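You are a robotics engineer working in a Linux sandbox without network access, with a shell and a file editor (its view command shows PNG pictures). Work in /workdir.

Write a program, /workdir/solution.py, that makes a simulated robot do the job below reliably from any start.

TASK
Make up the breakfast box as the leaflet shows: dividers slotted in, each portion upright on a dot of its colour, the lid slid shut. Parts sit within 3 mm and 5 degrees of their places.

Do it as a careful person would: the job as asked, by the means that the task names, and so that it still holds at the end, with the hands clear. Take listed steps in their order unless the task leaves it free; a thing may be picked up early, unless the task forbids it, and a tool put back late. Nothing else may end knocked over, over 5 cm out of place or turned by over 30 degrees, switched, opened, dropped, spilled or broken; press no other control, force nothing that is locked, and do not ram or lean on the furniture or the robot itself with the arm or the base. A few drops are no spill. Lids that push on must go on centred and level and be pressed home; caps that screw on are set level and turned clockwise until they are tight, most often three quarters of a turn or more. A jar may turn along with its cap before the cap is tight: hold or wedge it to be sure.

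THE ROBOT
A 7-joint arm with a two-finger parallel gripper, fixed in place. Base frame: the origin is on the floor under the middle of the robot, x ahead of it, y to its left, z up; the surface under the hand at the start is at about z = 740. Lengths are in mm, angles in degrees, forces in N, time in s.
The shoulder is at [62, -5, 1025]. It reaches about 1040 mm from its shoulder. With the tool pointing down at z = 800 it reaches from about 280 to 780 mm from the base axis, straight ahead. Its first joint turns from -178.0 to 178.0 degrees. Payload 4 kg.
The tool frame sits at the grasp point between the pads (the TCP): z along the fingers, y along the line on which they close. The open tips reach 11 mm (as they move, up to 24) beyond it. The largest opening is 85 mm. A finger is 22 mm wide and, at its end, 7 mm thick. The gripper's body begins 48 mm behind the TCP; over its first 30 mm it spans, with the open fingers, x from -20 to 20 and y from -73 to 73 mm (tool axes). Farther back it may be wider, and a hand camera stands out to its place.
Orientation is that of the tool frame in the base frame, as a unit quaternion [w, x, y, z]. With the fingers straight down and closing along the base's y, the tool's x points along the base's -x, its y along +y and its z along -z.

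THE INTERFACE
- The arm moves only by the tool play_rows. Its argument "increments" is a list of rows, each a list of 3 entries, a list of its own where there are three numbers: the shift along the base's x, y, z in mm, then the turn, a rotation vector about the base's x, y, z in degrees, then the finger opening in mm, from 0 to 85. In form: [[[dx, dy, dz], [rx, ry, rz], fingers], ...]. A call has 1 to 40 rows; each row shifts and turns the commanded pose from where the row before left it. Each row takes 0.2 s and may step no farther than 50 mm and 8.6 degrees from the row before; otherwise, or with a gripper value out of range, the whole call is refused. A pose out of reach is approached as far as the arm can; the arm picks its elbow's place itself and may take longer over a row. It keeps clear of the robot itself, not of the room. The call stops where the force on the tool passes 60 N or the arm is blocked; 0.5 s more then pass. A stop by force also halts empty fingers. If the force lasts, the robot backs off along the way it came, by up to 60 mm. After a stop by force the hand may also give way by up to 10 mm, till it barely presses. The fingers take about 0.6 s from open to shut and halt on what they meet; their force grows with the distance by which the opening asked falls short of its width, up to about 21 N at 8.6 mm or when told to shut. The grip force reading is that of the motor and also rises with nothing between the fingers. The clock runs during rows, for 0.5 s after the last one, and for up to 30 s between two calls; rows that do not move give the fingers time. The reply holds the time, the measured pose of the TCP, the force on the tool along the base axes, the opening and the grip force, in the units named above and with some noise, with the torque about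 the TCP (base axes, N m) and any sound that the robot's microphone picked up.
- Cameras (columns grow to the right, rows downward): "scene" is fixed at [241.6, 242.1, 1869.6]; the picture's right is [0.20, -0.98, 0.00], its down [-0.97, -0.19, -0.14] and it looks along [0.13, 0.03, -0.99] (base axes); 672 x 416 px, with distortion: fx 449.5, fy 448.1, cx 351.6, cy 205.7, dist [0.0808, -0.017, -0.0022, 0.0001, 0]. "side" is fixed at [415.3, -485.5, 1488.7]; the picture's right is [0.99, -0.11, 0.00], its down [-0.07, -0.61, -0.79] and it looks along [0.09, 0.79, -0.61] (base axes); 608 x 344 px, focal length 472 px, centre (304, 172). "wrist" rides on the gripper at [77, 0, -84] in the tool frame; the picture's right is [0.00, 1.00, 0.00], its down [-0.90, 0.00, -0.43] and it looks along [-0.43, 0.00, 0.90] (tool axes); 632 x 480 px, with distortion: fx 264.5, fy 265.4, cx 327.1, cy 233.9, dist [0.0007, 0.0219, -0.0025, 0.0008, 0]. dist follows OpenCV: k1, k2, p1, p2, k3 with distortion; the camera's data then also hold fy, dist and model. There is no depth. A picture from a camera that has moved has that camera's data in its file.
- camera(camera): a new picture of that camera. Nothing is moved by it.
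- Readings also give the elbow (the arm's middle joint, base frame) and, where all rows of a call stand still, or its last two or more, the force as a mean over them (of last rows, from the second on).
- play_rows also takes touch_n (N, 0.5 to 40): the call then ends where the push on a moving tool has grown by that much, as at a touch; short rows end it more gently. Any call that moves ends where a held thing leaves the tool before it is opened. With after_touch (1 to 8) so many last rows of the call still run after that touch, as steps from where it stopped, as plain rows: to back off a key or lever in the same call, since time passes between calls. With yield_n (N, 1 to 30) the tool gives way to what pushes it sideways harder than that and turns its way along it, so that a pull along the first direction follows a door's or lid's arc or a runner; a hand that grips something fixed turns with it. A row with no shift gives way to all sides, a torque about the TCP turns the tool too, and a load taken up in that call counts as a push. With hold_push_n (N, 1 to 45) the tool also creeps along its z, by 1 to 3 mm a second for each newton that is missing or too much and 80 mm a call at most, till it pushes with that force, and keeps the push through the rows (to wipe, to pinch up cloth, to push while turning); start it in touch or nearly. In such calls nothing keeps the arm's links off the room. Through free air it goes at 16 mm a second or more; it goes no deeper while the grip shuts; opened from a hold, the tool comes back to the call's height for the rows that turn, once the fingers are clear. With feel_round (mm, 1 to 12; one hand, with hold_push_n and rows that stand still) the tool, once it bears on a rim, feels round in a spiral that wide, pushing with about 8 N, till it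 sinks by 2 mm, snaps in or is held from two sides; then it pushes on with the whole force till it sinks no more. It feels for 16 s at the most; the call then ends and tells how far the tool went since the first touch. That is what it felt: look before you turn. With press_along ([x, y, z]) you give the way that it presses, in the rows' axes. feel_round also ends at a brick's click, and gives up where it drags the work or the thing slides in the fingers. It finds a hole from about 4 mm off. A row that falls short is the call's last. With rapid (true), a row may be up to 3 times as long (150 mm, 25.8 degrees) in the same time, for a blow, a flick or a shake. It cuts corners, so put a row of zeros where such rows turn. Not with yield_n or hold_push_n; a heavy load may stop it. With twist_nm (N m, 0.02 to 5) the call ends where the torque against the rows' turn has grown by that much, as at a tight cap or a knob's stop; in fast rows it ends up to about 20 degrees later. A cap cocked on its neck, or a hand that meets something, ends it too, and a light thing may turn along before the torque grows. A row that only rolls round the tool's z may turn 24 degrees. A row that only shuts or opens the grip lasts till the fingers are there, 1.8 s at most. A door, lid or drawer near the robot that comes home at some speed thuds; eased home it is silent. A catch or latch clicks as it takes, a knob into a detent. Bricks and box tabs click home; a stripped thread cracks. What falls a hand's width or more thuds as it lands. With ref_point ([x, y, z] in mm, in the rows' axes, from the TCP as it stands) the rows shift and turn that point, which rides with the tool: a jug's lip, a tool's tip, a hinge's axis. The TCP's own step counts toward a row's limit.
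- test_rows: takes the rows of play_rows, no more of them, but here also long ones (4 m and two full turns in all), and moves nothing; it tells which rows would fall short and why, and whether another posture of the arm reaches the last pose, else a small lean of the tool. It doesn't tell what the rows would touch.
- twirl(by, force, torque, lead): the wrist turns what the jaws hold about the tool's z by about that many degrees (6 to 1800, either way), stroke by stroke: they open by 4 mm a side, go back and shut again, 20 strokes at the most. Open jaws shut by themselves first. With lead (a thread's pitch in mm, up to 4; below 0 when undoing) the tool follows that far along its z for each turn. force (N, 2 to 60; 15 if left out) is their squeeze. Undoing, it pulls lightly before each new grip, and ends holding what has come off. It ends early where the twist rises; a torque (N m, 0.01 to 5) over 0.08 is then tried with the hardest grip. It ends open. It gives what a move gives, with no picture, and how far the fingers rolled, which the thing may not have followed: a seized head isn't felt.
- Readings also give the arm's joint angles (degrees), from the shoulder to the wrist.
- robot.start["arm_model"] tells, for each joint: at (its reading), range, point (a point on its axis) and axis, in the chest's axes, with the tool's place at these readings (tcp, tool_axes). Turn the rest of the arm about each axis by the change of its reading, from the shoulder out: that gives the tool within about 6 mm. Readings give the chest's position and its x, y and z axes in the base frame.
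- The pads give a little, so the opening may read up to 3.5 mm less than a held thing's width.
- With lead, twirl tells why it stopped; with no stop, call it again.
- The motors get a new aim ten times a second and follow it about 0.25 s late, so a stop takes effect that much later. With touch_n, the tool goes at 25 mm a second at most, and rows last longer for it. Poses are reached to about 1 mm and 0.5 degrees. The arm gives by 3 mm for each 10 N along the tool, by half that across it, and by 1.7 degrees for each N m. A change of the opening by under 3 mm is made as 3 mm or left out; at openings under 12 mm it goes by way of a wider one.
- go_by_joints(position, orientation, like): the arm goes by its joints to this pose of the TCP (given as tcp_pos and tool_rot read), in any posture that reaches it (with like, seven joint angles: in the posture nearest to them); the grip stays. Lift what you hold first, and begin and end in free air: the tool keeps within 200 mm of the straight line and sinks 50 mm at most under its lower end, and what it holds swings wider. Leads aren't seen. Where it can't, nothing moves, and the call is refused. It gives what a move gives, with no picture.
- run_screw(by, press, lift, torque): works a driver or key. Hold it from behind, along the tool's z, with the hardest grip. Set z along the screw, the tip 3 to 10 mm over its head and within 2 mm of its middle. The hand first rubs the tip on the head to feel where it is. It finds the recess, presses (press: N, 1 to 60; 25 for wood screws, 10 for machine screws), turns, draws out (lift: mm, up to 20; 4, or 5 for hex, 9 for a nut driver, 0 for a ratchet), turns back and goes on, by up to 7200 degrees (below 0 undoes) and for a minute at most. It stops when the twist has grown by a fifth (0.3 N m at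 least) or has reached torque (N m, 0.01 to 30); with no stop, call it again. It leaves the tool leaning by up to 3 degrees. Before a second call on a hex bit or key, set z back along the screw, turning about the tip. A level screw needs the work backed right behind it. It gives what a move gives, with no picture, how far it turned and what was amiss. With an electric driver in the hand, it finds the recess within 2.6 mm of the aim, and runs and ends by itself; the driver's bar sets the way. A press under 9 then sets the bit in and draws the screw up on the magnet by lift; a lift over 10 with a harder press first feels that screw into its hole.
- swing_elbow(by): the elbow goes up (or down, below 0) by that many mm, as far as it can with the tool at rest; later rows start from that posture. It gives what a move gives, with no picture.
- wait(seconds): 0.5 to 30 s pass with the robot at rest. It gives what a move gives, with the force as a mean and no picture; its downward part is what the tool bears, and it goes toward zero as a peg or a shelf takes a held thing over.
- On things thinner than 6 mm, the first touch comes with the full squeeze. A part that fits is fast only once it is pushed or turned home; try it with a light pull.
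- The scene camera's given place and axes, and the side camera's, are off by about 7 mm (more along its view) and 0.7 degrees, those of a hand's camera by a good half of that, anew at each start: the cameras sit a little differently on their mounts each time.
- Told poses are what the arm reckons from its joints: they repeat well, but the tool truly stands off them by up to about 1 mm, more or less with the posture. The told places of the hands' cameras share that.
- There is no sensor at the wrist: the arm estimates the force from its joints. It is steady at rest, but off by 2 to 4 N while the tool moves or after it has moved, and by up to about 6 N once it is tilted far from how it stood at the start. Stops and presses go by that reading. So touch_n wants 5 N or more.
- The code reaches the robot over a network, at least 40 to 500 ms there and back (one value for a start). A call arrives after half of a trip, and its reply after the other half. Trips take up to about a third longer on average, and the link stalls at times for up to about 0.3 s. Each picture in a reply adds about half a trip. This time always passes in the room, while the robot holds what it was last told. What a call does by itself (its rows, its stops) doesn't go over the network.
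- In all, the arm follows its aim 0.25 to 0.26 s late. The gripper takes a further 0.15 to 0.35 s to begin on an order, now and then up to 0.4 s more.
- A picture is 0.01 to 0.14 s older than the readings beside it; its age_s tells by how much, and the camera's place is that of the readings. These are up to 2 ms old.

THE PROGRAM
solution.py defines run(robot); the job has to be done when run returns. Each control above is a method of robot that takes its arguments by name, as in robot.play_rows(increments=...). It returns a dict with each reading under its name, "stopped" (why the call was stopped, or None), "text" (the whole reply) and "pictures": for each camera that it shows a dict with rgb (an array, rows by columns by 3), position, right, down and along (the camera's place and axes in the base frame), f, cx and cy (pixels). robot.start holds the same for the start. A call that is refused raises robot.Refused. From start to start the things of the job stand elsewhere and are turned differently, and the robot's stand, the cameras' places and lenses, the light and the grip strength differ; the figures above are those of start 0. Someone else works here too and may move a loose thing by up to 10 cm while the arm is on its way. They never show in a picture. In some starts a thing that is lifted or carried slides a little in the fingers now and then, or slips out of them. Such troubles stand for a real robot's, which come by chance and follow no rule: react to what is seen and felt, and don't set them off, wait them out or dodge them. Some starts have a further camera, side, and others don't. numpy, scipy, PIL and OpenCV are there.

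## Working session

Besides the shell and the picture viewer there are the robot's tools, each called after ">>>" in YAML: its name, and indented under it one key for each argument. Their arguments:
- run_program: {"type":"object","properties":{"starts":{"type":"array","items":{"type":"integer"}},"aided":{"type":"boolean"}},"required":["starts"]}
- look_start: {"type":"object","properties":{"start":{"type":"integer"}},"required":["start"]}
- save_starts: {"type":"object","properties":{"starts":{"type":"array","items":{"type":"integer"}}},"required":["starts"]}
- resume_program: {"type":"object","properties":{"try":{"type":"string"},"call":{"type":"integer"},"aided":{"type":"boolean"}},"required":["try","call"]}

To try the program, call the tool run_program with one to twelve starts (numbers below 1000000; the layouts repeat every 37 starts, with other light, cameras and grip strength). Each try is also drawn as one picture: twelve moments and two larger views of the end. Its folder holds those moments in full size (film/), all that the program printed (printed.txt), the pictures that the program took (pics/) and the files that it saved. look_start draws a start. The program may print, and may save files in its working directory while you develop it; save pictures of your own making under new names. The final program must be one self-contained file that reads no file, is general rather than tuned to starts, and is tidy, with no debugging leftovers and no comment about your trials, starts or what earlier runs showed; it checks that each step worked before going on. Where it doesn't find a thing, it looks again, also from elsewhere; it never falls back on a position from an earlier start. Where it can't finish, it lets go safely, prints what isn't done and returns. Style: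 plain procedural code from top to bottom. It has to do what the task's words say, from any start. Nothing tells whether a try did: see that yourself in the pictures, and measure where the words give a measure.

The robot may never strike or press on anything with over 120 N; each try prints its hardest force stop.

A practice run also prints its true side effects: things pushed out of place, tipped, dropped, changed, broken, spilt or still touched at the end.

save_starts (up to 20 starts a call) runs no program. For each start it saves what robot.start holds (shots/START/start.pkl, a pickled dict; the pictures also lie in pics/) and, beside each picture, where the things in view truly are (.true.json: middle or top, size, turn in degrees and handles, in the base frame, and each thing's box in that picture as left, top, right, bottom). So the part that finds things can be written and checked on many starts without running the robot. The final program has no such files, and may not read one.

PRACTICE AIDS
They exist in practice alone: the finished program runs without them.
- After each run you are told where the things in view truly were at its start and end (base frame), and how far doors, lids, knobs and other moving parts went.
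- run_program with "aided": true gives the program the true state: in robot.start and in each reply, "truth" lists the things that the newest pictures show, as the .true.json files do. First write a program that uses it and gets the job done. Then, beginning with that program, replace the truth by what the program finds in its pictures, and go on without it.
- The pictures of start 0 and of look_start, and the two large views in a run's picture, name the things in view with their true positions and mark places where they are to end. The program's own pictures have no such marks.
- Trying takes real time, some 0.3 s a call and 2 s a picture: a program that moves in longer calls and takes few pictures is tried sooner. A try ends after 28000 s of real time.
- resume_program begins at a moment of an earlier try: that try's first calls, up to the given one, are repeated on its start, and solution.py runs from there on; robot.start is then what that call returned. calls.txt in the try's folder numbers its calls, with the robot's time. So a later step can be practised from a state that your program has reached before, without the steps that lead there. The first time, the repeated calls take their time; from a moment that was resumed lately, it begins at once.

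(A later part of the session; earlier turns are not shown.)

```bash
cd /workdir && cat src/00_head.py src/10_geom.py src/20_arm.py src/25_clear.py
```

```text
"""Make up the breakfast box: dividers, back row, front row, sliding lid.

Lengths are in mm and angles in degrees. Once the box is found, all poses are
in the bench frame: the origin is in the middle of the box's floor as it first
stood, x runs along the box toward the end where the lid goes in, y toward the
back row, z up.
"""
import functools
import itertools
import math
from types import SimpleNamespace

import cv2
import numpy as np
from scipy.ndimage import gaussian_filter1d, map_coordinates
from scipy.optimize import least_squares, linear_sum_assignment
from scipy.spatial.transform import Rotation

# The box and its parts.
FLOOR_IN_BASE = 755.2
MAT, TABLE = -6.0, -15.0
PITCH, DOT_RADIUS = 64.0, 19.0
INNER, WALL = np.array([158.0, 62.0]), 8.0
RIM, SILL = 61.5, 51.5
LONG, SHORT, THICK, HIGH = 315.0, 123.0, 4.0, 34.0
LID, HANDLE = np.array([324.0, 131.0, 5.0]), np.array([48.0, 15.0, 18.0])
GROOVE, LID_START, LID_SHUT = 52.0, 338.0, 4.0

# The dots in the leaflet's order: the back row, then the front row.
COLOURS = ["red", "orange", "purple", "brown", "yellow",
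           "green", "black", "white", "white", "pink"]
DOTS = np.array([[(i - 2) * PITCH, side * PITCH / 2, 0.0]
                 for side in (1, -1) for i in range(5)])

# How each dot differs from the wood around it, in lightness, redness and yellowness.
DOT_SHADES = {"red": (-0.38, 0.5, -0.05), "orange": (-0.21, 0.14, 0.3), "purple": (-0.39, 0.09, -0.48),
              "brown": (-0.41, 0.08, -0.11), "yellow": (-0.03, 0.0, 0.3), "green": (-0.44, -0.52, -0.23),
              "black": (-0.85, -0.12, -0.35), "white": (0.32, -0.15, -0.39), "pink": (0.09, 0.13, -0.27)}

# Each surface's palest and deepest tone, against white and the picture's middle lightness.
TONES = {"red": ((0.15, 0.35, 0.13), (-0.7, 1.25, 0.63)), "orange": ((0.3, 0.38, 0.52), (-0.35, 0.66, 1.6)),
         "purple": ((0.1, 0.12, -0.12), (-0.6, 0.5, -0.45)), "brown": ((-0.1, 0.16, 0.16), (-0.75, 0.35, 0.46)),
         "yellow": ((0.35, 0.09, 0.52), (-0.1, 0.15, 1.35)), "green": ((0.1, -0.2, 0.05), (-0.55, -0.6, 0.15)),
         "black": ((-0.1, -0.02, -0.04), (-1.4, 0.03, 0.02)), "white": ((0.75, -0.02, -0.04), (0.2, -0.04, -0.06)),
         "pink": ((0.5, 0.24, -0.02), (-0.1, 0.39, 0.02)), "mat": ((0.05, -0.13, -0.21), (-0.3, -0.21, -0.33)),
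         "wood": ((0.35, 0.11, 0.25), (-0.1, 0.18, 0.4), (0.45, 0.12, 0.38), (-0.5, 0.27, 0.75))}

# The portions: radius and height by colour. Those in JARS have a white label and a rounded foot.
PORTIONS = {"red": (19.0, 46.0), "orange": (19.0, 46.0), "purple": (19.0, 46.0), "brown": (19.0, 46.0),
            "yellow": (18.5, 46.0), "green": (18.5, 44.0), "black": (18.5, 44.0),
            "white": (18.5, 40.0), "pink": (18.5, 40.0)}
JARS = ("red", "orange", "purple", "brown")
ROUNDING = {True: (1.5, 4.0), False: (0.5, 0.5)}
RELEASE = 3.5
PLAIN = 0.024

# The arm.
UPPER_ARM, FOREARM, WRIST_TO_TCP = 420.8, 314.3, 309.5
TRAVEL = 124.0
# Sections of a finger: how far behind the tip, how thick from the pad's face, half the width.
FINGER = ([(back, 7.3, 11.0) for back in np.arange(0, 37, 3.5)]
          + [(back, 13.5, 7.0) for back in np.arange(8, 37, 3.5)]
          + [(40, 17.0, 13), (45, 24.5, 14), (50, 29.0, 14), (55, 33.7, 14), (63, 33.7, 18), (71, 33.7, 20)])
# Spheres round the gripper's body, its camera and the wrist: x, y, z and radius in the tool frame.
BODY = np.array([(0, -20, -68, 24), (0, 20, -68, 24), (0, 0, -105, 44), (0, 0, -140, 48), (0, 0, -190, 52),
                 (0, 0, -250, 60), (0, 0, -310, 72), (72, 0, -98, 32), (45, 0, -125, 30)], float)
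X, Y, Z = np.eye(3)

arm = SimpleNamespace()
bench = SimpleNamespace(dividers=0, packed=0, portions=[None] * len(COLOURS), marks={}, handled=set())


class Trouble(Exception):
    """A step that could not be done."""


# ---------------------------------------------------------------- geometry

def turn(vector):
    return Rotation.from_rotvec(vector, degrees=True).as_matrix()


def turn_of(R):
    return Rotation.from_matrix(R).as_rotvec(degrees=True)


def unit(v):
    return v / np.maximum(np.linalg.norm(v, axis=-1, keepdims=True), 1e-9)


def wrap(angle, period=360.0):
    return (angle + period / 2) % period - period / 2


def heading(v):
    return math.degrees(math.atan2(v[1], v[0]))


def level(angle):
    """The level unit vector with this heading."""
    return np.array([math.cos(math.radians(angle)), math.sin(math.radians(angle)), 0.0])


def angle_between(a, b):
    return math.degrees(math.atan2(np.linalg.norm(np.cross(a, b)), np.dot(a, b)))


def tool_down(yaw, tilt=0.0):
    """Fingers down, the camera toward yaw; a positive tilt points them that way too."""
    return turn(Z * yaw) @ np.diag([1.0, -1.0, -1.0]) @ turn(Y * tilt)


def pose(p, R):
    return SimpleNamespace(p=np.array(p, float), R=np.array(R, float))


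def chain(a, b):
    """Pose b, given in the frame of pose a, in a's own frame of reference."""
    return pose(a.p + a.R @ b.p, a.R @ b.R)


def inverse(a):
    return pose(-a.p @ a.R, a.R.T)


def shifted(a, shift):
    return pose(a.p + shift, a.R)


def nudged(a, x):
    """Pose a, shifted by x[:3] and turned by x[3:6] in its own axes."""
    return chain(a, pose(x[:3], turn(x[3:6])))


def place(a, points):
    return np.asarray(points) @ a.R.T + a.p


def local(a, points):
    return (np.asarray(points) - a.p) @ a.R


# --------------------------------------------------------------------- arm

def start_arm(robot):
    model = robot.start["arm_model"]
    arm.robot = robot
    arm.base = pose(np.zeros(3), np.eye(3))
    arm.shoulder = np.array(robot.start["chest position"]) + [*model["point"][0][:2], model["point"][1][2]]
    arm.opening = 85.0
    arm.camera_error = np.zeros(6)
    arm.gain = np.ones(3, np.float32)
    arm.mounts = []
    arm.held = None
    note(robot.start)
    arm.aim = arm.at
    note_mount(robot.start["pictures"]["wrist"])


def note(reply):
    w, x, y, z = reply["tool_rot"]
    arm.reading = reply
    arm.at = chain(arm.base, pose(reply["tcp_pos"], Rotation.from_quat([x, y, z, w]).as_matrix()))
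    arm.width = reply["gripper_width"]
    arm.force = arm.base.R @ reply["force"]


def use_frame(frame):
    """Reckon all poses from now on in this frame, which is given in the present one."""
    back = inverse(frame)
    arm.base, arm.aim, arm.at = (chain(back, a) for a in (arm.base, arm.aim, arm.at))


def shoulder():
    return place(arm.base, arm.shoulder)


def raised_arm(tool):
    """The upper arm and the forearm as vectors, with the elbow at its highest; None if out of reach."""
    span = tool.p - WRIST_TO_TCP * tool.R[:, 2] - shoulder()
    length = np.linalg.norm(span)
    if length > UPPER_ARM + FOREARM - 1 or math.hypot(*span[:2]) < 240:
        return None
    along = span / length
    foot = (UPPER_ARM ** 2 - FOREARM ** 2 + length ** 2) / (2 * length)
    upper = foot * along + math.sqrt(UPPER_ARM ** 2 - foot ** 2) * unit(Z - along * along[2])
    return upper, span - upper


def reach_margin(tool):
    """Degrees left to the nearest limit of elbow and wrist with the elbow up; below 0 if out of reach."""
    z, links = tool.R[:, 2], raised_arm(tool)
    if links is None:
        return -90.0
    upper, fore = links
    elbow, wrist = angle_between(upper, fore), angle_between(fore, z)
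    roll = angle_between(np.cross(z, np.cross(fore, z)), tool.R[:, 0])
    twist = angle_between(np.cross(fore, z), np.cross(upper, fore))
    return min(elbow - 28, 135 - elbow, wrist - 20, 108 - wrist, 150 - roll, 130 - twist)


def swing_and_yaw(tool, roll=0.0):
    """The tool's lean and its yaw, the yaw unwrapped so that the last joint lies near roll."""
    z = tool.R[:, 2]
    swing = unit(np.cross(-Z, z)) * angle_between(-Z, z)
    ahead = heading(arm.base.R[:, 0])
    outward = ahead + wrap(heading(tool.p - WRIST_TO_TCP * z - shoulder()) - ahead)
    return swing, outward + roll + wrap(heading(turn(-swing) @ tool.R[:, 0]) - outward - roll)


def play(rows, **options):
    """Play rows of (shift, turn, opening); returns why they were stopped, or None."""
    for first in range(0, len(rows), 40):
        batch = rows[first:first + 40]
        note(arm.robot.play_rows(
            increments=[[(s @ arm.base.R).tolist(), (t @ arm.base.R).tolist(), float(g)] for s, t, g in batch],
            **options))
        for shift, rotation, arm.opening in batch:
            arm.aim = pose(arm.aim.p + shift, turn(rotation) @ arm.aim.R)
        if arm.reading["stopped"]:
            arm.aim = arm.at
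            return arm.reading["stopped"]
    return None


def rows_to(goal, start, opening, step, swivel):
    roll = arm.reading["joint angles"][6]
    swing0, yaw0 = swing_and_yaw(start, roll if start is arm.aim else 0.0)
    swing1, yaw1 = swing_and_yaw(goal)
    count = max(1, math.ceil(np.linalg.norm(goal.p - start.p) / step),
                math.ceil((abs(yaw1 - yaw0) + np.linalg.norm(swing1 - swing0)) / swivel))
    path = [turn(swing0 + (swing1 - swing0) * k) @ tool_down(yaw0 + (yaw1 - yaw0) * k)
            for k in np.linspace(0, 1, count + 1)]
    return [((goal.p - start.p) / count, turn_of(b @ a.T), opening) for a, b in zip(path, path[1:])]


def move(*goals, opening=None, step=40.0, swivel=8.0, **options):
    """Move the tool through these poses along straight lines; returns why it was stopped, or None."""
    opening = arm.opening if opening is None else opening
    rows = []
    for start, goal in zip((arm.aim, *goals), goals):
        rows += rows_to(goal, start, opening, step, swivel)
    return play(rows, **options)


def raise_elbow():
    """Keep the elbow up, away from the furniture."""
    links = raised_arm(arm.aim)
    if links:
        sag = (shoulder() + links[0] - place(arm.base, arm.reading["elbow"]))[2]
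        if sag > 12:
            note(arm.robot.swing_elbow(by=float(sag)))
            debug("elbow", sag, (shoulder() + links[0] - place(arm.base, arm.reading["elbow"])))


def travel(goal, opening=None):
    """Go up, across and down to a pose."""
    height = max(TRAVEL, min(arm.aim.p[2], goal.p[2]))
    way = [shifted(a, Z * (height - a.p[2])) for a in (arm.aim, goal) if a.p[2] < height - 1]
    if np.linalg.norm(goal.p - arm.aim.p) < 12:
        way = []
    stopped = move(*way, goal, opening=opening)
    if stopped:
        raise Trouble(f"the arm did not get where it should: {stopped}")
    raise_elbow()


def set_fingers(opening):
    still = np.zeros(3)
    return play([(still, still, opening)] * 2)


def settle():
    """Let the arm come to rest, and bring the reckoned aim toward the measured pose."""
    note(arm.robot.wait(seconds=0.5))
    error = chain(inverse(arm.aim), arm.at)
    arm.aim = nudged(arm.aim, 0.3 * np.r_[error.p, turn_of(error.R)])


def tip_reach(opening):
    """How far the fingertips stand out beyond the TCP."""
    return float(np.interp(opening, [0, 20, 40, 60, 85], [23.6, 23.7, 22.0, 18.7, 10.7]))


# --------------------------------------------------------------- clearance

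def block(frame, centre, size):
    return SimpleNamespace(pose=chain(frame, pose(centre, np.eye(3))), half=np.array(size) / 2, round=False)


def can(frame, radius, height):
    return SimpleNamespace(pose=frame, half=np.array([radius, radius, height / 2]), round=True)


def held_solids(tool):
    """What the hand holds, with the tool at this pose."""
    if arm.held is None:
        return []
    return [SimpleNamespace(pose=chain(tool, arm.held.pose), half=arm.held.half, round=arm.held.round)]


def distance_to(solid, points):
    inside = local(solid.pose, points)
    if solid.round:
        beyond = np.stack([np.hypot(inside[..., 0], inside[..., 1]), np.abs(inside[..., 2])], -1) - solid.half[1:]
    else:
        beyond = np.abs(inside) - solid.half
    return np.linalg.norm(np.maximum(beyond, 0), axis=-1) + np.minimum(beyond.max(axis=-1), 0)


@functools.lru_cache(maxsize=None)
def hand_spheres(opening):
    tip = tip_reach(opening)
    fingers = [(x, side * (opening / 2 + out), tip - back, 0.0) for back, thick, half in FINGER
               for side in (1, -1) for out in (0.0, thick) for x in np.linspace(-half, half, 5)]
    return np.vstack([fingers, BODY])


def clearance(tool, opening, solids, ground=MAT):
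    """The least gap between the hand and these solids, the ground, the leaflet, or the walls and cabinet."""
    spheres = hand_spheres(opening)
    points, radii = place(tool, spheres[:, :3]), spheres[:, 3]
    x, y, z = points.T
    gaps = [z - np.where(radii > 0, MAT + 20, ground),
            np.where(np.abs(x) < 300, 95.0, 135.0) + 0.2 * np.minimum(z, 350.0) - y,
            x + 520.0,
            np.hypot(np.maximum(560.0 - x, 0), np.maximum(195.0 - z, 0))]
    gaps += [distance_to(solid, points) for solid in solids]
    return float(np.min(np.min(gaps, axis=0) - radii))


def reachable(tool):
    """Whether the arm can take this pose and also go straight up from it to travel."""
    above = shifted(tool, Z * max(0.0, TRAVEL - tool.p[2]))
    return min(reach_margin(tool), reach_margin(above)) > 0 and clearance(above, 85.0, []) > 5
```

```bash
cd /workdir && cat src/30_cam.py src/40_box.py
```

```text
# ----------------------------------------------------------------- cameras

def told_pose(picture):
    axes = np.array([picture["right"], picture["down"], picture["along"]]).T
    return pose(picture["position"], Rotation.from_matrix(axes).as_matrix())


def note_mount(picture):
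    """Average the told place of the hand camera on the tool."""
    arm.mounts.append(chain(inverse(arm.at), chain(arm.base, told_pose(picture))))
    arm.mount = pose(np.mean([m.p for m in arm.mounts], axis=0),
                     Rotation.from_matrix([m.R for m in arm.mounts]).mean().as_matrix())


def make_view(picture, on_hand):
    rgb = np.asarray(picture["rgb"], np.float32)[..., :3]
    view = SimpleNamespace(
        rgb=rgb, maps=None, told=told_pose(picture), on_hand=on_hand, width=arm.width,
        focal=np.array([picture["f"], picture.get("fy", picture["f"])]),
        centre=np.array([picture["cx"], picture["cy"]]),
        dist=np.array(picture.get("dist", np.zeros(5)), float))
    return aimed(view, arm.camera_error)


def aimed(view, camera_error):
    """The view with its camera and tool poses in the present frame."""
    told = chain(arm.base, view.told)
    view.camera = nudged(told, camera_error) if view.on_hand else told
    view.tool = chain(told, inverse(arm.mount)) if view.on_hand else None
    return view


def look():
    settle()
    picture = arm.robot.camera(camera="wrist")["pictures"]["wrist"]
    note_mount(picture)
    return make_view(picture, True)


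def project(view, points):
    q = local(view.camera, points)
    depth = np.maximum(q[..., 2], 1e-3)
    x, y = np.clip(q[..., 0] / depth, -1.7, 1.7), np.clip(q[..., 1] / depth, -1.7, 1.7)
    k1, k2, p1, p2, k3 = view.dist
    r = np.minimum(x * x + y * y, 3.0)
    radial = 1 + r * (k1 + r * (k2 + r * k3))
    return view.centre + view.focal * np.stack(
        [x * radial + 2 * p1 * x * y + p2 * (r + 2 * x * x),
         y * radial + 2 * p2 * x * y + p1 * (r + 2 * y * y)], axis=-1)


def in_sight(view, points):
    """Which points lie in the picture and not behind the gripper."""
    uv = project(view, points)
    seen = np.all((uv > 3) & (uv < np.array(view.rgb.shape[1::-1]) - 4), axis=-1)
    if view.on_hand:
        eye = local(view.tool, view.camera.p)
        q = local(view.tool, points)
        for side in np.linspace(-13.0, 13.0, 5):
            part = (eye[0] - side) / np.maximum(eye[0] - q[..., 0], 1e-3)
            hit = eye + part[..., None] * (q - eye)
            finger = (hit[..., 2] < tip_reach(view.width) + 3) & (np.abs(hit[..., 1]) > view.width / 2 - 2)
            seen &= ~((part < 1) & (finger | (hit[..., 2] < -35)))
    return seen


def seen_past(solids, margin=1.0):
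    """A test like in_sight that also leaves out what these solids hide."""
    def usable(view, points):
        seen = in_sight(view, points)
        for solid in solids:
            eye = local(solid.pose, view.camera.p)
            span = local(solid.pose, points) - eye + 1e-6
            near, far = (-solid.half - margin - eye) / span, (solid.half + margin - eye) / span
            enter, leave = np.minimum(near, far).max(axis=-1), np.maximum(near, far).min(axis=-1)
            seen &= (enter > leave) | (enter > 1) | (leave < 0)
        return seen
    return usable


def sample(image, uv):
    where = [uv[..., 1], uv[..., 0]]
    if image.ndim == 2:
        return map_coordinates(image, where, order=1, mode="nearest")
    return np.stack([sample(image[..., c], uv) for c in range(image.shape[2])], axis=-1)


def grid(low, high, cell, height):
    xs, ys = (np.arange(a, b, cell) for a, b in zip(low, high))
    return np.stack([*np.meshgrid(xs, ys), np.full((len(ys), len(xs)), float(height))], axis=-1)


def plan_view(view, image, points):
    """The image as seen from above on a grid of points, and which of them are in sight."""
    uv = project(view, points).astype(np.float32)
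    return cv2.remap(image, uv, None, cv2.INTER_LINEAR), in_sight(view, points)


def shade(rgb):
    """Colours as lightness, redness and yellowness, on a logarithmic scale."""
    r, g, b = np.moveaxis(np.log(np.asarray(rgb, np.float32) + 6), -1, 0)
    return np.stack([(r + g + b) / 3, r - g, (r + g) / 2 - b], axis=-1)


def unshade(tones):
    light, red, yellow = np.moveaxis(tones, -1, 0)
    return np.exp(np.stack([light + red / 2 + yellow / 3, light - red / 2 + yellow / 3, light - 2 * yellow / 3], -1)) - 6


def colour_maps(view):
    """For each kind of surface, how likely it is at each pixel; bright tones clip as they do in the picture."""
    if view.maps is None:
        spread = np.float32([0.2, 0.04, 0.06])
        tone = shade(cv2.GaussianBlur(view.rgb, (0, 0), 0.8) * arm.gain)
        middle = np.median(tone[:260, :, 0])
        pixels = (tone / spread).reshape(-1, 3)
        likes = {}
        for name, ends in TONES.items():
            tones = np.vstack([np.linspace(pale, deep, 12) + X * (middle + more)
                               for pale, deep in zip(ends[::2], ends[1::2]) for more in (-0.22, 0.0)])
            tones = shade(np.clip(unshade(tones), 0, 255 * arm.gain)) / spread
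            gaps = np.min(np.sum(tones ** 2, axis=1)[:, None] - 2 * tones @ pixels.T, axis=0) + np.sum(pixels ** 2, axis=1)
            likes[name] = ((1 + np.maximum(gaps, 0) / 4) ** -3).reshape(tone.shape[:2])
        total = sum(likes.values()) + 0.002
        view.maps = {name: like / total for name, like in likes.items()}
    return view.maps


def mean_plan(views, image_of, points):
    """The mean of the plan views of image_of(view) over the views that see each point."""
    plans = [plan_view(view, image_of(view), points) for view in views]
    return sum(image * seen for image, seen in plans) / np.maximum(sum(seen for _, seen in plans), 1)


def find_edges(view, image, outline, reach, least):
    """For each point of an outline the strongest edge within reach pixels across it.

    In a one-channel image only steps down toward the outside count. Returns the
    edges' pixels, the outline's normals and which points have an edge.
    """
    points, tangents, outward = outline
    uv = project(view, points)
    normals = unit(project(view, points + 0.5 * tangents) - uv)[:, ::-1] * [1, -1]
    normals *= np.where(np.sum(normals * (project(view, points + 0.5 * outward) - uv), axis=1) < 0, -1, 1)[:, None]
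    steps = np.arange(-reach - 2, reach + 2.01, 0.5)
    slope = gaussian_filter1d(sample(image, uv[:, None] + normals[:, None] * steps[:, None]),
                              1.5, axis=1, order=1, mode="nearest") * 2
    strength = np.linalg.norm(slope, axis=2) if image.ndim == 3 else -slope
    peak = (strength[:, 1:-1] >= strength[:, :-2]) & (strength[:, 1:-1] > strength[:, 2:])
    merit = strength[:, 1:-1] * peak * (np.abs(steps[1:-1]) <= reach) * (1 - 0.5 * (steps[1:-1] / reach) ** 2)
    best, rows = merit.argmax(axis=1) + 1, np.arange(len(uv))
    before, top, after = (strength[rows, best + k] for k in (-1, 0, 1))
    offset = steps[best] + 0.25 * np.clip((after - before) / np.maximum(2 * top - before - after, 1e-9), -1, 1)
    found = (merit.max(axis=1) > 0) & (top > least)
    return uv + normals * offset[:, None], normals, found


def sights_of(views, outline, usable=in_sight, channels=slice(3)):
    """What fit_outline needs of each view; outline(x, eye) gives points, tangents and outward directions."""
    return [(view, view.rgb[..., channels], outline, usable) for view in views]


def fit_outline(sights, spread, reaches, least=2.5):
    """Fit the numbers x of the sights' outlines to the edges in their pictures.

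    spread tells how far each number is likely to lie from 0. Returns x and the share
    of the usable outline that has an edge right on it.
    """
    spread = np.asarray(spread, float)
    x = np.zeros(len(spread))
    for reach in reaches:
        edges, expected = [], 0
        for view, image, outline, usable in sights:
            shape = outline(x, view.camera.p)
            seen = usable(view, shape[0]) & shape[2].any(axis=1)
            uv, normals, found = find_edges(view, image, shape, reach, least)
            edges.append((view, outline, uv, normals, found & seen))
            expected += seen.sum()

        def misses(x):
            return np.concatenate([np.sum((project(view, outline(x, view.camera.p)[0]) - uv) * normals, axis=1)[ok]
                                   for view, outline, uv, normals, ok in edges])

        def residuals(x):
            gaps, scale = misses(x), max(0.5, reach / 4)
            return np.r_[np.sign(gaps) * scale * np.sqrt(np.log1p((gaps / scale) ** 2)), x / spread]

        x = least_squares(residuals, x, x_scale=spread, max_nfev=12).x
    return x, np.sum(np.abs(misses(x)) < 1.0) / (expected + 8)


def line_outline(a, b, outward, spacing):
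    a, b = np.array(a, float), np.array(b, float)
    count = max(2, round(np.linalg.norm(b - a) / spacing))
    points = a + (np.arange(count)[:, None] + 0.5) / count * (b - a)
    return points, np.tile(unit(b - a), (count, 1)), np.tile(outward, (count, 1))


def ring_outline(centre, radius, count):
    angles = np.linspace(0, 2 * np.pi, count, endpoint=False)
    outward = np.stack([np.cos(angles), np.sin(angles), np.zeros(count)], axis=1)
    return centre + radius * outward, np.cross(Z, outward), outward


def block_outline(frame, size, eye, spacing):
    """The edges of a block; only those that bound its shape as seen from the eye point outward."""
    eye, half, axes = local(frame, eye), np.asarray(size) / 2, np.eye(3)
    edges = []
    for (i, j, k), a, b in itertools.product(((0, 1, 2), (1, 2, 0), (2, 0, 1)), (1, -1), (1, -1)):
        outward = a * axes[j] + b * axes[k]
        bounds = (a * eye[j] > half[j]) != (b * eye[k] > half[k])
        edges.append(line_outline((outward - axes[i]) * half, (outward + axes[i]) * half, outward * bounds,
                                  min(spacing, half[i] / 2)))
    return moved_outline(frame, joined(edges))


def joined(outlines):
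    return tuple(np.concatenate(parts) for parts in zip(*outlines))


def moved_outline(frame, outline):
    points, tangents, outward = outline
    return place(frame, points), tangents @ frame.R.T, outward @ frame.R.T


def best_matches(maps, patterns, points, yaws):
    """For each cell of a grid the best score and yaw of a pattern laid over the maps.

    Each map has its pattern, an array of (x, y, weight).
    """
    cell = points[0, 1, 0] - points[0, 0, 0]
    height, width = points.shape[:2]
    best = np.full((height, width), -np.inf, np.float32)
    best_yaw = np.zeros_like(best)
    pad = math.ceil(max(np.hypot(p[:, 0], p[:, 1]).max() for p in patterns) / cell) + 1
    maps = [np.pad(m.astype(np.float32), pad) for m in maps]
    for yaw in yaws:
        score = np.zeros_like(best)
        for image, pattern in zip(maps, patterns):
            spots = np.round(pattern[:, :2] @ turn(Z * yaw)[:2, :2].T / cell).astype(int) + pad
            for (col, row), weight in zip(spots, pattern[:, 2].astype(np.float32)):
                score += weight * image[row:row + height, col:col + width]
        best_yaw[score > best] = yaw
        best = np.maximum(best, score)
    return best, best_yaw


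def peak_pose(scores, yaws, points):
    spot = np.unravel_index(scores.argmax(), scores.shape)
    return pose(points[spot], turn(Z * float(yaws[spot]))), float(scores[spot])


def peaks(scores, points, count, apart, least):
    """The grid indices of the highest scores that lie this far apart."""
    scores = scores.copy()
    for _ in range(count):
        spot = np.unravel_index(scores.argmax(), scores.shape)
        if scores[spot] < least:
            return
        yield spot
        scores[np.linalg.norm(points - points[spot], axis=-1) < apart] = -np.inf


def viewpoint(target, distance, yaw, tilt):
    """The tool pose from which the hand camera sees the target a little above its picture's middle."""
    R = tool_down(yaw, tilt)
    gaze = arm.mount.R @ turn(X * 12.0) @ Z
    return pose(target - R @ (distance * gaze + arm.mount.p), R)


def look_at(target, distance, yaw=90.0, tilt=15.0):
    """Look at a target from the view nearest to the one asked for that the arm can take."""
    changes = itertools.product(range(-180, 180, 10), range(-20, 55, 5), range(0, 121, 20))
    for more, lean, farther in sorted(changes, key=lambda c: abs(c[0]) + 2 * abs(c[1] - tilt) + c[2] / 2):
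        tool = viewpoint(np.asarray(target, float), distance + farther, yaw + more, lean)
        if tool.p[2] > 100 and reach_margin(tool) > 2 and clearance(tool, 85.0, []) > 15:
            travel(tool)
            return look()
    raise Trouble("there is no place to look from")


# ----------------------------------------------------------------- the box

def divider_size(index):
    return np.array([SHORT if index else LONG, THICK, HIGH])


def divider_slot(index):
    """Where the long divider (0) and the short ones (1 to 4) belong."""
    if index == 0:
        return chain(bench.box, pose(Z * HIGH / 2, np.eye(3)))
    return chain(bench.box, pose([(index - 2.5) * PITCH, 0, HIGH / 2], turn(Z * 90)))


def box_block():
    return block(bench.box, Z * RIM / 2, (*2 * (INNER + WALL), RIM))


def box_walls():
    (length, width), middle = INNER + WALL / 2, RIM / 2
    return [block(bench.box, (0, width, middle), (2 * length + WALL, WALL, RIM)),
            block(bench.box, (0, -width, middle), (2 * length + WALL, WALL, RIM)),
            block(bench.box, (-length, 0, middle), (WALL, 2 * width, RIM)),
            block(bench.box, (length, 0, SILL / 2), (WALL, 2 * width, SILL))]


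def box_solids():
    """The box's walls and what has been put into it."""
    dividers = [block(divider_slot(index), np.zeros(3), divider_size(index)) for index in range(bench.dividers)]
    portions = [can(chain(bench.box, pose(dot + Z * PORTIONS[colour][1] / 2, np.eye(3))), *PORTIONS[colour])
                for dot, colour in zip(DOTS[:bench.packed], COLOURS)]
    return box_walls() + dividers + portions


@functools.lru_cache(maxsize=None)
def dots_outline():
    return joined([ring_outline(dot, DOT_RADIUS, 24) for dot in DOTS])


def rim_outline(eye):
    """The edges of the box's rim; an outer edge counts only where the wall's outer face is out of view."""
    edges = []
    for side, (more, out) in itertools.product((1, -1), ((0.0, -1), (WALL, 1))):
        (x, y), end = INNER + more, SILL if side > 0 else RIM
        along, across = side * out * ((out < 0) | (side * eye[:2] < (x, y)))
        edges.append(line_outline((2 - x, side * y, RIM), (x - 8, side * y, RIM), Y * across, 4.0))
        edges.append(line_outline((side * x, 6 - y, end), (side * x, y - 6, end), X * along, 3.0))
    return joined(edges)


def spot_box(view, low, high, height, yaws):
    """The box's rough pose from its pattern of dots, and about how many dots bear it out."""
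    points = grid(low, high, 4.0, height)
    image, seen = plan_view(view, cv2.blur(view.rgb, (2, 2)), points)
    image = np.clip(image, 0, 255).astype(np.uint8)
    contrast = shade(cv2.blur(image, (3, 3))) - shade(cv2.medianBlur(image, 19))
    maps = [np.exp(-0.5 * np.sum(((contrast - DOT_SHADES[c]) / [0.2, 0.11, 0.15]) ** 2, axis=-1)) for c in COLOURS]
    maps = [cv2.dilate(cv2.blur(m * seen, (3, 3)), np.ones((3, 3))) for m in maps]
    patterns = [np.array([[x, y, 1.0]]) for x, y, _ in DOTS]
    return peak_pose(*best_matches(maps, patterns, points, yaws), points)


def outward_yaw(point):
    return heading(point - shoulder())


def find_box(robot):
    """Find the box roughly, and set up the bench frame on it."""
    pictures, home = robot.start["pictures"], arm.at
    for swing in (0.0, 45.0, -45.0, 90.0, -90.0, 0.0):
        if swing:
            spot = turn(Z * swing) @ home.p
            move(pose(spot, tool_down(heading(spot), 20.0)), step=20.0)
            pictures = {name: robot.camera(camera=name)["pictures"][name] for name in pictures}
        found, score = max((spot_box(make_view(picture, name == "wrist"), (-500, -1000), (1100, 1000),
                                     FLOOR_IN_BASE, range(0, 360, 3)) for name, picture in pictures.items()),
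                           key=lambda match: match[1])
        if score > 4.5:
            use_frame(found)
            bench.box = pose(np.zeros(3), np.eye(3))
            return
    raise Trouble("the box was not found")


def fit_camera(views):
    """Measure the box and the hand camera's error together; returns the share of the dots' rims that fit."""
    spread = np.array([10, 10, 0.5, 2, 5, 5, 5, 0.5, 0.5, 0.5])

    def as_seen(x, view):
        error = chain(view.camera, inverse(nudged(view.camera, x[4:])))
        return chain(error, on_ground(bench.box, x))

    def dots_in(view):
        return sights_of([view], lambda x, eye: moved_outline(as_seen(x, view), dots_outline()),
                         seen_past(box_walls(), 4.0))[0]

    def accept(x):
        bench.box = on_ground(bench.box, x)
        arm.camera_error = arm.camera_error + x[4:]
        for view in views:
            aimed(view, arm.camera_error)

    yaws = heading(bench.box.R[:, 0]) + np.arange(-4, 4.1)
    spots = [(view, *spot_box(view, bench.box.p[:2] - (230, 140), bench.box.p[:2] + (230, 140), 0.0, yaws))
             for view in views]

    def misses(x):
        gaps = [(project(view, place(as_seen(x, view), DOTS)) - project(view, place(spot, DOTS))).ravel() / 8
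                for view, spot, score in spots if score > 4]
        return np.concatenate([*gaps, x / spread])

    accept(least_squares(misses, np.zeros(10), x_scale=spread, loss="soft_l1").x)
    for reaches in ((10, 7, 4), (3, 2, 2)):
        x, share = fit_outline([dots_in(view) for view in views], spread, reaches, 3.0)
        accept(x)
    return share


def balance_colours(views):
    """Take out the camera's colour cast: the dark dots never clip, and together they are nearly grey."""
    rings = [ring_outline(dot, 10.0, 12)[0] for dot, colour in zip(DOTS, COLOURS)
             if colour in ("purple", "brown", "green", "black")]
    dark = np.mean([np.log(np.median(np.vstack([sample(view.rgb, project(view, ring)) for view in views]), axis=0))
                    for ring in rings], axis=0)
    arm.gain = np.float32(np.exp(dark.mean() - dark + [0.02, -0.005, -0.015]))


def calibrate():
    """Look at the dots from all round, and put the bench frame on the box as measured."""
    ahead = outward_yaw(np.zeros(3))
    for _ in range(3):
        views = [look_at(bench.box.p, 330.0, ahead, 20.0)]
        bench.box, _ = spot_box(views[0], (-320, -240), (320, 240), 0.0, np.arange(-30, 30.1, 1.5))
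        for along, distance, yaw, tilt in ((-60, 260, 110, 15), (0, 240, 50, 0), (0, 220, 0, 20),
                                           (0, 240, -50, 25), (60, 260, -110, 5)):
            views.append(look_at(place(bench.box, X * along), distance, ahead + yaw, tilt))
        if fit_camera(views) > 0.7:
            use_frame(bench.box)
            bench.box = pose(np.zeros(3), np.eye(3))
            balance_colours([aimed(view, arm.camera_error) for view in views])
            return
    raise Trouble("the box's dots were not seen well")


def on_ground(at, x):
    return nudged(at, [*x[:3], 0, 0, x[3]])


def fit_box(view, at):
    """The box's pose fitted to its rim and to the dots that can be seen, and the share of them that fit."""
    bench.box, hiding = at, held_solids(view.tool)
    edges = rim_outline(local(at, view.camera.p))
    rim = sights_of([view], lambda x, eye: moved_outline(on_ground(at, x), edges), seen_past(hiding), 0)
    dots = sights_of([view], lambda x, eye: moved_outline(on_ground(at, x), dots_outline()),
                     seen_past([*hiding, *box_solids()], 3.0))
    x, share = fit_outline(rim + dots, [2, 2, 0.4, 0.7], (12, 7, 3, 2), 3.0)
    return on_ground(at, x), share


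def spot_rim(view, near):
    """The box's rough pose from its rim alone, which shows as a light band."""
    points = grid(near.p[:2] - (320, 220), near.p[:2] + (320, 220), 2.0, RIM)
    light, seen = plan_view(view, np.log(view.rgb[..., 0] + 6), points)
    band = np.clip(cv2.blur(light, (3, 3)) - cv2.blur(light, (7, 7)), -0.08, 0.08) * seen
    x, y = INNER + WALL / 2
    pattern = np.array([(along, side, 1.0) for along in np.linspace(-x, x, 28) for side in (y, -y)]
                       + [(-x, across, 1.5) for across in np.linspace(-y, y, 12)])
    found, _ = peak_pose(*best_matches([band], [pattern], points, heading(near.R[:, 0]) + np.arange(-35, 35.1)), points)
    return shifted(found, Z * (near.p[2] - RIM))


def track_box(view=None):
    """Measure the box, which stands loose, in this view; without one, or if it is not there, look for it."""
    known = bench.box
    if view:
        bench.box, share = fit_box(view, known)
        if share > 0.6:
            return
    for distance, yaw, tilt in ((290.0, 0, 20), (380.0, 40, 25), (380.0, -40, 10)):
        view = look_at(known.p + Z * 30, distance, outward_yaw(known.p) + yaw, tilt)
        for start in (known, spot_rim(view, known)):
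            bench.box, share = fit_box(view, start)
            if share > 0.6:
                return
    bench.box = known
    raise Trouble("the box was lost from sight")
```

```bash
cd /workdir && cat src/50_dividers.py src/60_portion_sight.py
```

```text
# ------------------------------------------------------------ the dividers

def fit_block(views, size, at, spread, reaches, hiding=()):
    """Fit a block to the edges in the views; spread is for its shift and turn in its own axes."""
    sights = sights_of(views, lambda x, eye: block_outline(nudged(at, x), size, eye, 4.0), seen_past(hiding))
    x, share = fit_outline(sights, spread, reaches)
    return nudged(at, x), share


def spot_divider(views, size):
    """The pose of a divider of this size that stands outside the box, or None."""
    points = grid((-480, -280), (480, 100), 2.5, HIGH - 5)
    plans = [plan_view(view, colour_maps(view)["brown"], points) for view in views]
    walnut = np.min([np.where(seen, image, 1.0) for image, seen in plans], axis=0)
    walnut *= (sum(seen for _, seen in plans) > 0) & (distance_to(box_block(), points) > 4)
    end = size[0] / 2
    pattern = np.array([(x, y, weight / 16) for x in np.linspace(4 - end, end - 4, 16)
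                        for y, weight in ((0, 0.8), (-12, -0.3), (12, -0.3))]
                       + [(side * (end + more), 0, -0.02 * np.sign(more)) for side in (1, -1)
                          for more in (-10, -7, -4.5, -2, 2, 4.5, 7, 10)])
    at, score = peak_pose(*best_matches([cv2.GaussianBlur(walnut, (0, 0), 0.6)], [pattern], points,
                                        np.arange(0, 180, 1.0)), points)
    at, share = fit_block(views, size, shifted(at, Z * (2.5 - HIGH / 2)), [4, 2, 1, 0.3, 0.3, 1], (6, 3, 2), [box_block()])
    return at if score > 0.35 and share > 0.5 else None


def find_divider(index):
    racks = [(0, -110), (-290, -70)]
    for x, y in [racks[index > 0], racks[index == 0], (280, -100), (-200, -180), racks[index > 0]]:
        views = [look_at((x - 20, y - 20, 20), 300.0, 90.0, 18.0), look_at((x + 20, y, 20), 270.0, 70.0, 15.0)]
        at = spot_divider(views, divider_size(index))
        if at:
            return at
    raise Trouble("no divider was found")


def divider_grip(at, slot):
    """The tool's pose on a divider's top edge, such that the arm can take it there and at its slot."""
    for tilt, yaw in itertools.product(range(0, 45, 5), (0.0, 180.0)):
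        R = tool_down(yaw, tilt)
        grip = pose(-17.0 * level(yaw) + Z * (HIGH / 2 - 12.0) - R[:, 2] * tip_reach(THICK), R)
        if all(reachable(chain(frame, grip)) for frame in (at, slot)):
            return grip
    raise Trouble("the divider is out of reach")


def take_divider(index):
    size, slot = divider_size(index), divider_slot(index)
    at = find_divider(index)
    if at.R[:, 0] @ slot.R[:, 0] < 0:
        at = nudged(at, [0, 0, 0, 0, 0, 180])
    at = pose(at.p, turn(Z * heading(at.R[:, 0])))
    grip = divider_grip(at, slot)
    travel(shifted(chain(at, grip), Z * 60))
    seen, share = fit_block([look()], size, at, [2 if index else 0.01, 2, 0.3, 0.01, 0.01, 0.5], (6, 3, 2), [box_block()])
    if share < 0.5:
        raise Trouble("the divider is no longer where it was")
    tool = chain(seen, grip)
    set_fingers(14.0)
    move(shifted(tool, Z * 60), shifted(tool, Z * 35), step=15.0)
    if move(tool, step=5.0, touch_n=8.0):
        raise Trouble("the fingers met something beside the divider")
    set_fingers(0.0)
    arm.held = block(inverse(grip), np.zeros(3), size)
    move(shifted(tool, Z * 25), step=6.0)


def measure_held_divider(view):
    seen, share = fit_block([view], 2 * arm.held.half, chain(view.tool, arm.held.pose),
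                            [3, 0.5, 0.5, 0.1, 0.5, 0.3], (8, 4, 2))
    if share < 0.5 or np.linalg.norm(seen.p - chain(view.tool, arm.held.pose).p) > 1.5: debug("held", share, local(chain(view.tool, arm.held.pose), seen.p), turn_of(seen.R.T @ view.tool.R @ arm.held.pose.R))
    if share < 0.4:
        raise Trouble("the divider is not in the hand")
    arm.held.pose = chain(inverse(view.tool), seen)


def tool_for(at):
    """The tool's pose that brings the held thing to this pose."""
    return chain(at, inverse(arm.held.pose))


def slot_divider(index):
    """Bring a divider in askew, square it between the walls and lower it into its slots."""
    take_divider(index)
    skew = 25.0 if index else 15.0

    def over_slot(height, yaw):
        return tool_for(nudged(divider_slot(index), [0, 0, height, 0, 0, yaw]))

    skew = max((skew, -skew), key=lambda yaw: reach_margin(over_slot(76, yaw)))
    travel(over_slot(76, skew))
    view = look()
    measure_held_divider(view)
    track_box(view)
    travel(over_slot(76, skew))
    if move(over_slot(43, skew), step=5.0, touch_n=8.0):
        raise Trouble("the divider met the box's rim")
    move(over_slot(43, skew / 2), over_slot(43, 0), swivel=2.5)
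    stopped = move(over_slot(-1.5, 0), step=3.0, touch_n=14.0)
    if stopped: debug("down", stopped, arm.force, local(divider_slot(index), chain(arm.at, arm.held.pose).p))
    set_fingers(14.0)
    arm.held = None
    move(shifted(arm.aim, Z * 25), step=8.0)
    bench.dividers += 1


# ------------------------------------------------------ seeing the portions

def stand(centre, axis):
    """A portion's pose: its z runs from the foot to the top, its y is level."""
    across = unit(np.cross(Z, axis)) if abs(axis[2]) < 0.9999 else Y
    across = unit(across - axis * (across @ axis))
    return pose(centre, np.array([np.cross(across, axis), across, axis]).T)


def lowest(colour, at):
    radius, height = PORTIONS[colour]
    rise = abs(at.R[2, 2])
    return at.p[2] - rise * height / 2 - math.sqrt(max(0.0, 1 - rise ** 2)) * radius


def portion_outline(colour, at, eye):
    """A portion's rims and the two lines that bound its side; only those in view point outward."""
    radius, height = PORTIONS[colour]
    eye = local(at, eye)
    parts = []
    for end, rounding in zip((1, -1), ROUNDING[colour in JARS]):
        points, tangents, outward = ring_outline(Z * end * (height / 2 - rounding), radius - rounding, 32)
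        over_face, over_side = end * eye[2] - height / 2, outward @ eye - radius
        bounds = (over_face > 0) != (over_side > 0)
        normals = unit(np.where(bounds[:, None], outward * abs(over_face) + Z * end * np.abs(over_side)[:, None],
                                outward + Z * end))
        shown = bounds | ((over_side > 0) & (end > 0))
        parts.append((points + rounding * normals, tangents, normals * shown[:, None]))
    reach = math.hypot(*eye[:2])
    for side in (1, -1):
        outward = level(heading(eye) + side * math.degrees(math.acos(min(radius / reach, 1.0))))
        parts.append(line_outline(radius * outward - Z * (height / 2 - 4), radius * outward + Z * (height / 2 - 1),
                                  outward * (reach > 2 * radius), 4.0))
    return moved_outline(at, joined(parts))


def fit_portion(views, colour, at, spread, reaches, usable=in_sight):
    """Fit a portion to the edges in the views; spread is for its shift in the frame's and its turn in its own axes."""
    def posed(x):
        return nudged(shifted(at, x[:3]), [0, 0, 0, x[3], x[4], 0])

    x, share = fit_outline(sights_of(views, lambda x, eye: portion_outline(colour, posed(x), eye), usable),
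                           spread, reaches)
    return posed(x), share


def colour_scores(views, colour, centres, axes):
    """How well portions with these centres and axes cover their colour, and no more than that."""
    radius, height = PORTIONS[colour]
    middle = centres.mean(axis=0)
    patch = grid((-45, -45), (46, 46), 3.0, 0.0).reshape(-1, 3)
    total, weight = np.zeros(len(centres)), np.full(len(centres), 10.0)
    for view in views:
        frame = stand(middle, unit(view.camera.p - middle))
        seen = in_sight(view, place(frame, patch))
        if seen.mean() < 0.3:
            continue
        maps, uv = colour_maps(view), project(view, place(frame, patch[seen]))
        own = sample(maps[colour], uv)
        merit = own - 0.6 * (sample(maps["mat"], uv) + sample(maps["wood"], uv))
        if colour in JARS:
            merit += 0.5 * sample(maps["white"], uv)
        facing = axes @ frame.R
        along = unit(facing[:, :2] + [1e-6, 0])
        offset = np.float32(patch[seen][None, :, :2] - local(frame, centres)[:, None, :2])
        length = np.abs(offset[..., 0] * along[:, :1] + offset[..., 1] * along[:, 1:])
        width = np.abs(offset[..., 1] * along[:, :1] - offset[..., 0] * along[:, 1:])
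        outside = np.maximum(width - radius, length - np.hypot(facing[:, :1], facing[:, 1:2]) * height / 2
                             - np.abs(facing[:, 2:]) * np.sqrt(np.maximum(radius ** 2 - width ** 2, 0)))
        cover = np.clip(0.5 - outside / 3, 0, 1)
        total += cover @ merit - (np.clip(3.0 - outside / 3, 0, 1) - cover) @ own
        weight += cover.sum(axis=1)
    return total / weight


def colour_score(views, colour, at):
    return float(colour_scores(views, colour, at.p[None], at.R[None, :, 2])[0])


def colour_shares(views, at):
    """How much of a portion at this pose shows each colour."""
    inner = place(at, np.vstack([ring_outline(Z * height, 13.0, 12)[0] for height in (-14, 0, 12, 19)]))
    pixels = [(colour_maps(view), project(view, inner[in_sight(view, inner)])) for view in views]
    return {colour: float(np.mean(np.concatenate([sample(maps[colour], uv) for maps, uv in pixels] + [[0.0]])))
            for colour in PORTIONS}


def rested(views, colour, at, grounds):
    """Fit a portion again as it must rest: upright or on its side on the nearest ground, unless it leans."""
    lean = angle_between(at.R[:, 2] * np.sign(at.R[2, 2]), Z)
    if 10 < lean < 75:
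        return at
    upright = lean <= 10
    at = stand(at.p, unit(at.R[:, 2] * ([0, 0, 1] if upright else [1, 1, 0])))
    low = lowest(colour, at)
    at = shifted(at, Z * (min(grounds, key=lambda ground: abs(ground - low)) - low))
    return fit_portion(views, colour, at, [3, 3, 0.01, 0.01 if upright else 5, 0.01], (3, 2))[0]


def portion_near(views, colour, spot):
    """The pose of a portion of about this colour near a spot, standing or lying, and a score for it."""
    radius, height = PORTIONS[colour]
    guesses = []
    for axes, rise in (([Z], height / 2), ([level(angle) for angle in range(0, 180, 20)], radius)):
        centres = np.vstack([grid(spot[:2] - 12, spot[:2] + 13, 4.0, ground + rise).reshape(-1, 3)
                             for ground in (MAT, TABLE)])
        centres, axes = np.repeat(centres, len(axes), axis=0), np.tile(axes, (len(centres), 1))
        scores = colour_scores(views, colour, centres, axes)
        best = scores.argmax()
        if scores[best] > -0.1:
            at, share = fit_portion(views, colour, stand(centres[best], axes[best]), [5, 5, 3, 8, 8], (6, 4, 2, 2))
            afloat = max(0.0, lowest(colour, at) - 5, TABLE - 5 - lowest(colour, at))
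            guesses.append((colour_score(views, colour, at) + share - afloat / 10, stand(at.p, at.R[:, 2])))
    return max(guesses, key=lambda guess: guess[0], default=(0.0, None))


def spot_portions(views, colours, taken):
    """A pose or None for each portion in this list of colours, leaving out the solids that are taken."""
    points = grid((-480, -275), (640, 125), 4.0, 20.0)
    free = np.all([distance_to(solid, points) > 8 for solid in taken], axis=0)
    guesses = []
    for colour in dict.fromkeys(colours):
        cover = cv2.blur(mean_plan(views, lambda view: colour_maps(view)[colour], points), (7, 7))
        cover = (cover - 0.7 * cv2.blur(cover, (21, 21))) * free
        for spot in peaks(cover, points, colours.count(colour) + 2, 30.0, max(0.06, 0.35 * cover.max())):
            near = [view for view in views if in_sight(view, points[spot][None])[0]]
            score, at = portion_near(near, colour, points[spot])
            guesses.append((score * min(1.0, 0.4 + 0.3 * len(near)), at, near))
    things = []
    for score, at, near in sorted(guesses, key=lambda guess: -guess[0]):
        if score > 0.55 and all(np.linalg.norm(at.p - other.p) > 30 for _, other, _ in things):
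            things.append((score, at, near))
    shares = [colour_shares(near, at) for _, at, near in things]
    merit = np.array([[score * math.sqrt(share[colour]) for (score, _, _), share in zip(things, shares)]
                      for colour in colours])
    poses = [None] * len(colours)
    for row, column in zip(*linear_sum_assignment(merit, maximize=True)):
        if merit[row, column] > 0.25:
            _, at, near = things[column]
            at = fit_portion(near, colours[row], at, [3, 3, 3, 8, 8], (3, 2))[0]
            poses[row] = rested(near, colours[row], stand(at.p, at.R[:, 2]), (MAT, TABLE))
    return poses


def lettering(views, colour, at, end):
    """The contrast of fine detail on one end's face (1 top, -1 foot) in each view that shows it."""
    radius, height = PORTIONS[colour]
    face = place(at, grid((-12, -12), (12.1, 12.1), 0.8, end * height / 2))
    inner = np.linalg.norm(face - face.mean(axis=(0, 1)), axis=-1) < 11
    others = [solid for solid in portion_solids() if np.linalg.norm(solid.pose.p - at.p) > 10]
    contrasts = []
    for view in views:
        if unit(view.camera.p - at.p) @ at.R[:, 2] * end > 0.45 and seen_past(others)(view, face[inner]).all():
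            tone = np.log(sample(view.rgb, project(view, face))[..., :2] + 6).mean(axis=-1)
            detail = cv2.GaussianBlur(tone, (0, 0), 0.7) - cv2.GaussianBlur(tone, (0, 0), 2.5)
            contrasts.append(float(detail[inner].std()))
    return contrasts


def portion_solids(but=None):
    """The portions that are still outside the box."""
    return [can(at, *PORTIONS[COLOURS[index]]) for index, at in enumerate(bench.portions)
            if at and index >= bench.packed and index != but]


def survey():
    """Find the portions that are not yet packed, looking farther round while one is missing."""
    views, bench.marks = [], {}
    for spots in ([(300, -140), (440, -150), (450, 0), (320, 0)], [(520, -70), (230, -60), (370, -70)],
                  [(130, -200), (-80, -200), (-280, -190), (-330, -60), (-200, -120)]):
        views += [look_at((x, y, 15), 330.0, 90.0 if x < 400 else 60.0, 25.0) for x, y in spots]
        bench.portions[bench.packed:] = spot_portions(views, COLOURS[bench.packed:], [box_block()])
        if all(bench.portions[bench.packed:]):
            return


def inspect(index):
    """Measure a portion and its neighbours from close by; returns the views."""
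    spot = bench.portions[index].p
    ahead = outward_yaw(spot)
    views = [look_at(spot + side * level(ahead + 90), 215.0, ahead, 30.0) for side in (55, -55)]
    for other in range(bench.packed, len(COLOURS)):
        at, colour = bench.portions[other], COLOURS[other]
        if at and np.linalg.norm(at.p - spot) < 90:
            score, seen = portion_near(views, colour, at.p)
            if score < 0.9: debug("inspect", other, score, seen and seen.p - at.p)
            if score < 0.6:
                bench.portions[index] = None
                raise Trouble(f"the {colour} portion is no longer where it was")
            seen = seen if seen.R[:, 2] @ at.R[:, 2] > 0 else turned_over(seen)
            bench.portions[other] = rested(views, colour, seen, (MAT, TABLE))
    return views


def turned_over(at):
    return stand(at.p, -at.R[:, 2])


def find_top(index, views):
    """Tell a portion's top from its foot, unless it stands as it was found: only the top is lettered."""
    at, colour = bench.portions[index], COLOURS[index]
    if abs(at.R[2, 2]) < 0.5:
        away = at.R[:, 2] * np.sign(at.R[:, 2] @ (level(outward_yaw(at.p)) + 0.3 * X))
        views = views + [look_at(at.p - 70 * away, 200.0, heading(away), 40.0)]
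    elif colour not in bench.handled:
        bench.portions[index] = at if at.R[2, 2] > 0 else turned_over(at)
        return
    foot, top = (known + lettering(views, colour, at, end)
                 for known, end in zip(bench.marks.get(index, ([], [])), (-1, 1)))
    debug("lettering", np.round(foot, 3).tolist(), np.round(top, 3).tolist())
    if max(foot, default=PLAIN) > max(top, default=PLAIN):
        bench.portions[index], foot, top = turned_over(at), top, foot
    bench.marks[index] = foot, top
```

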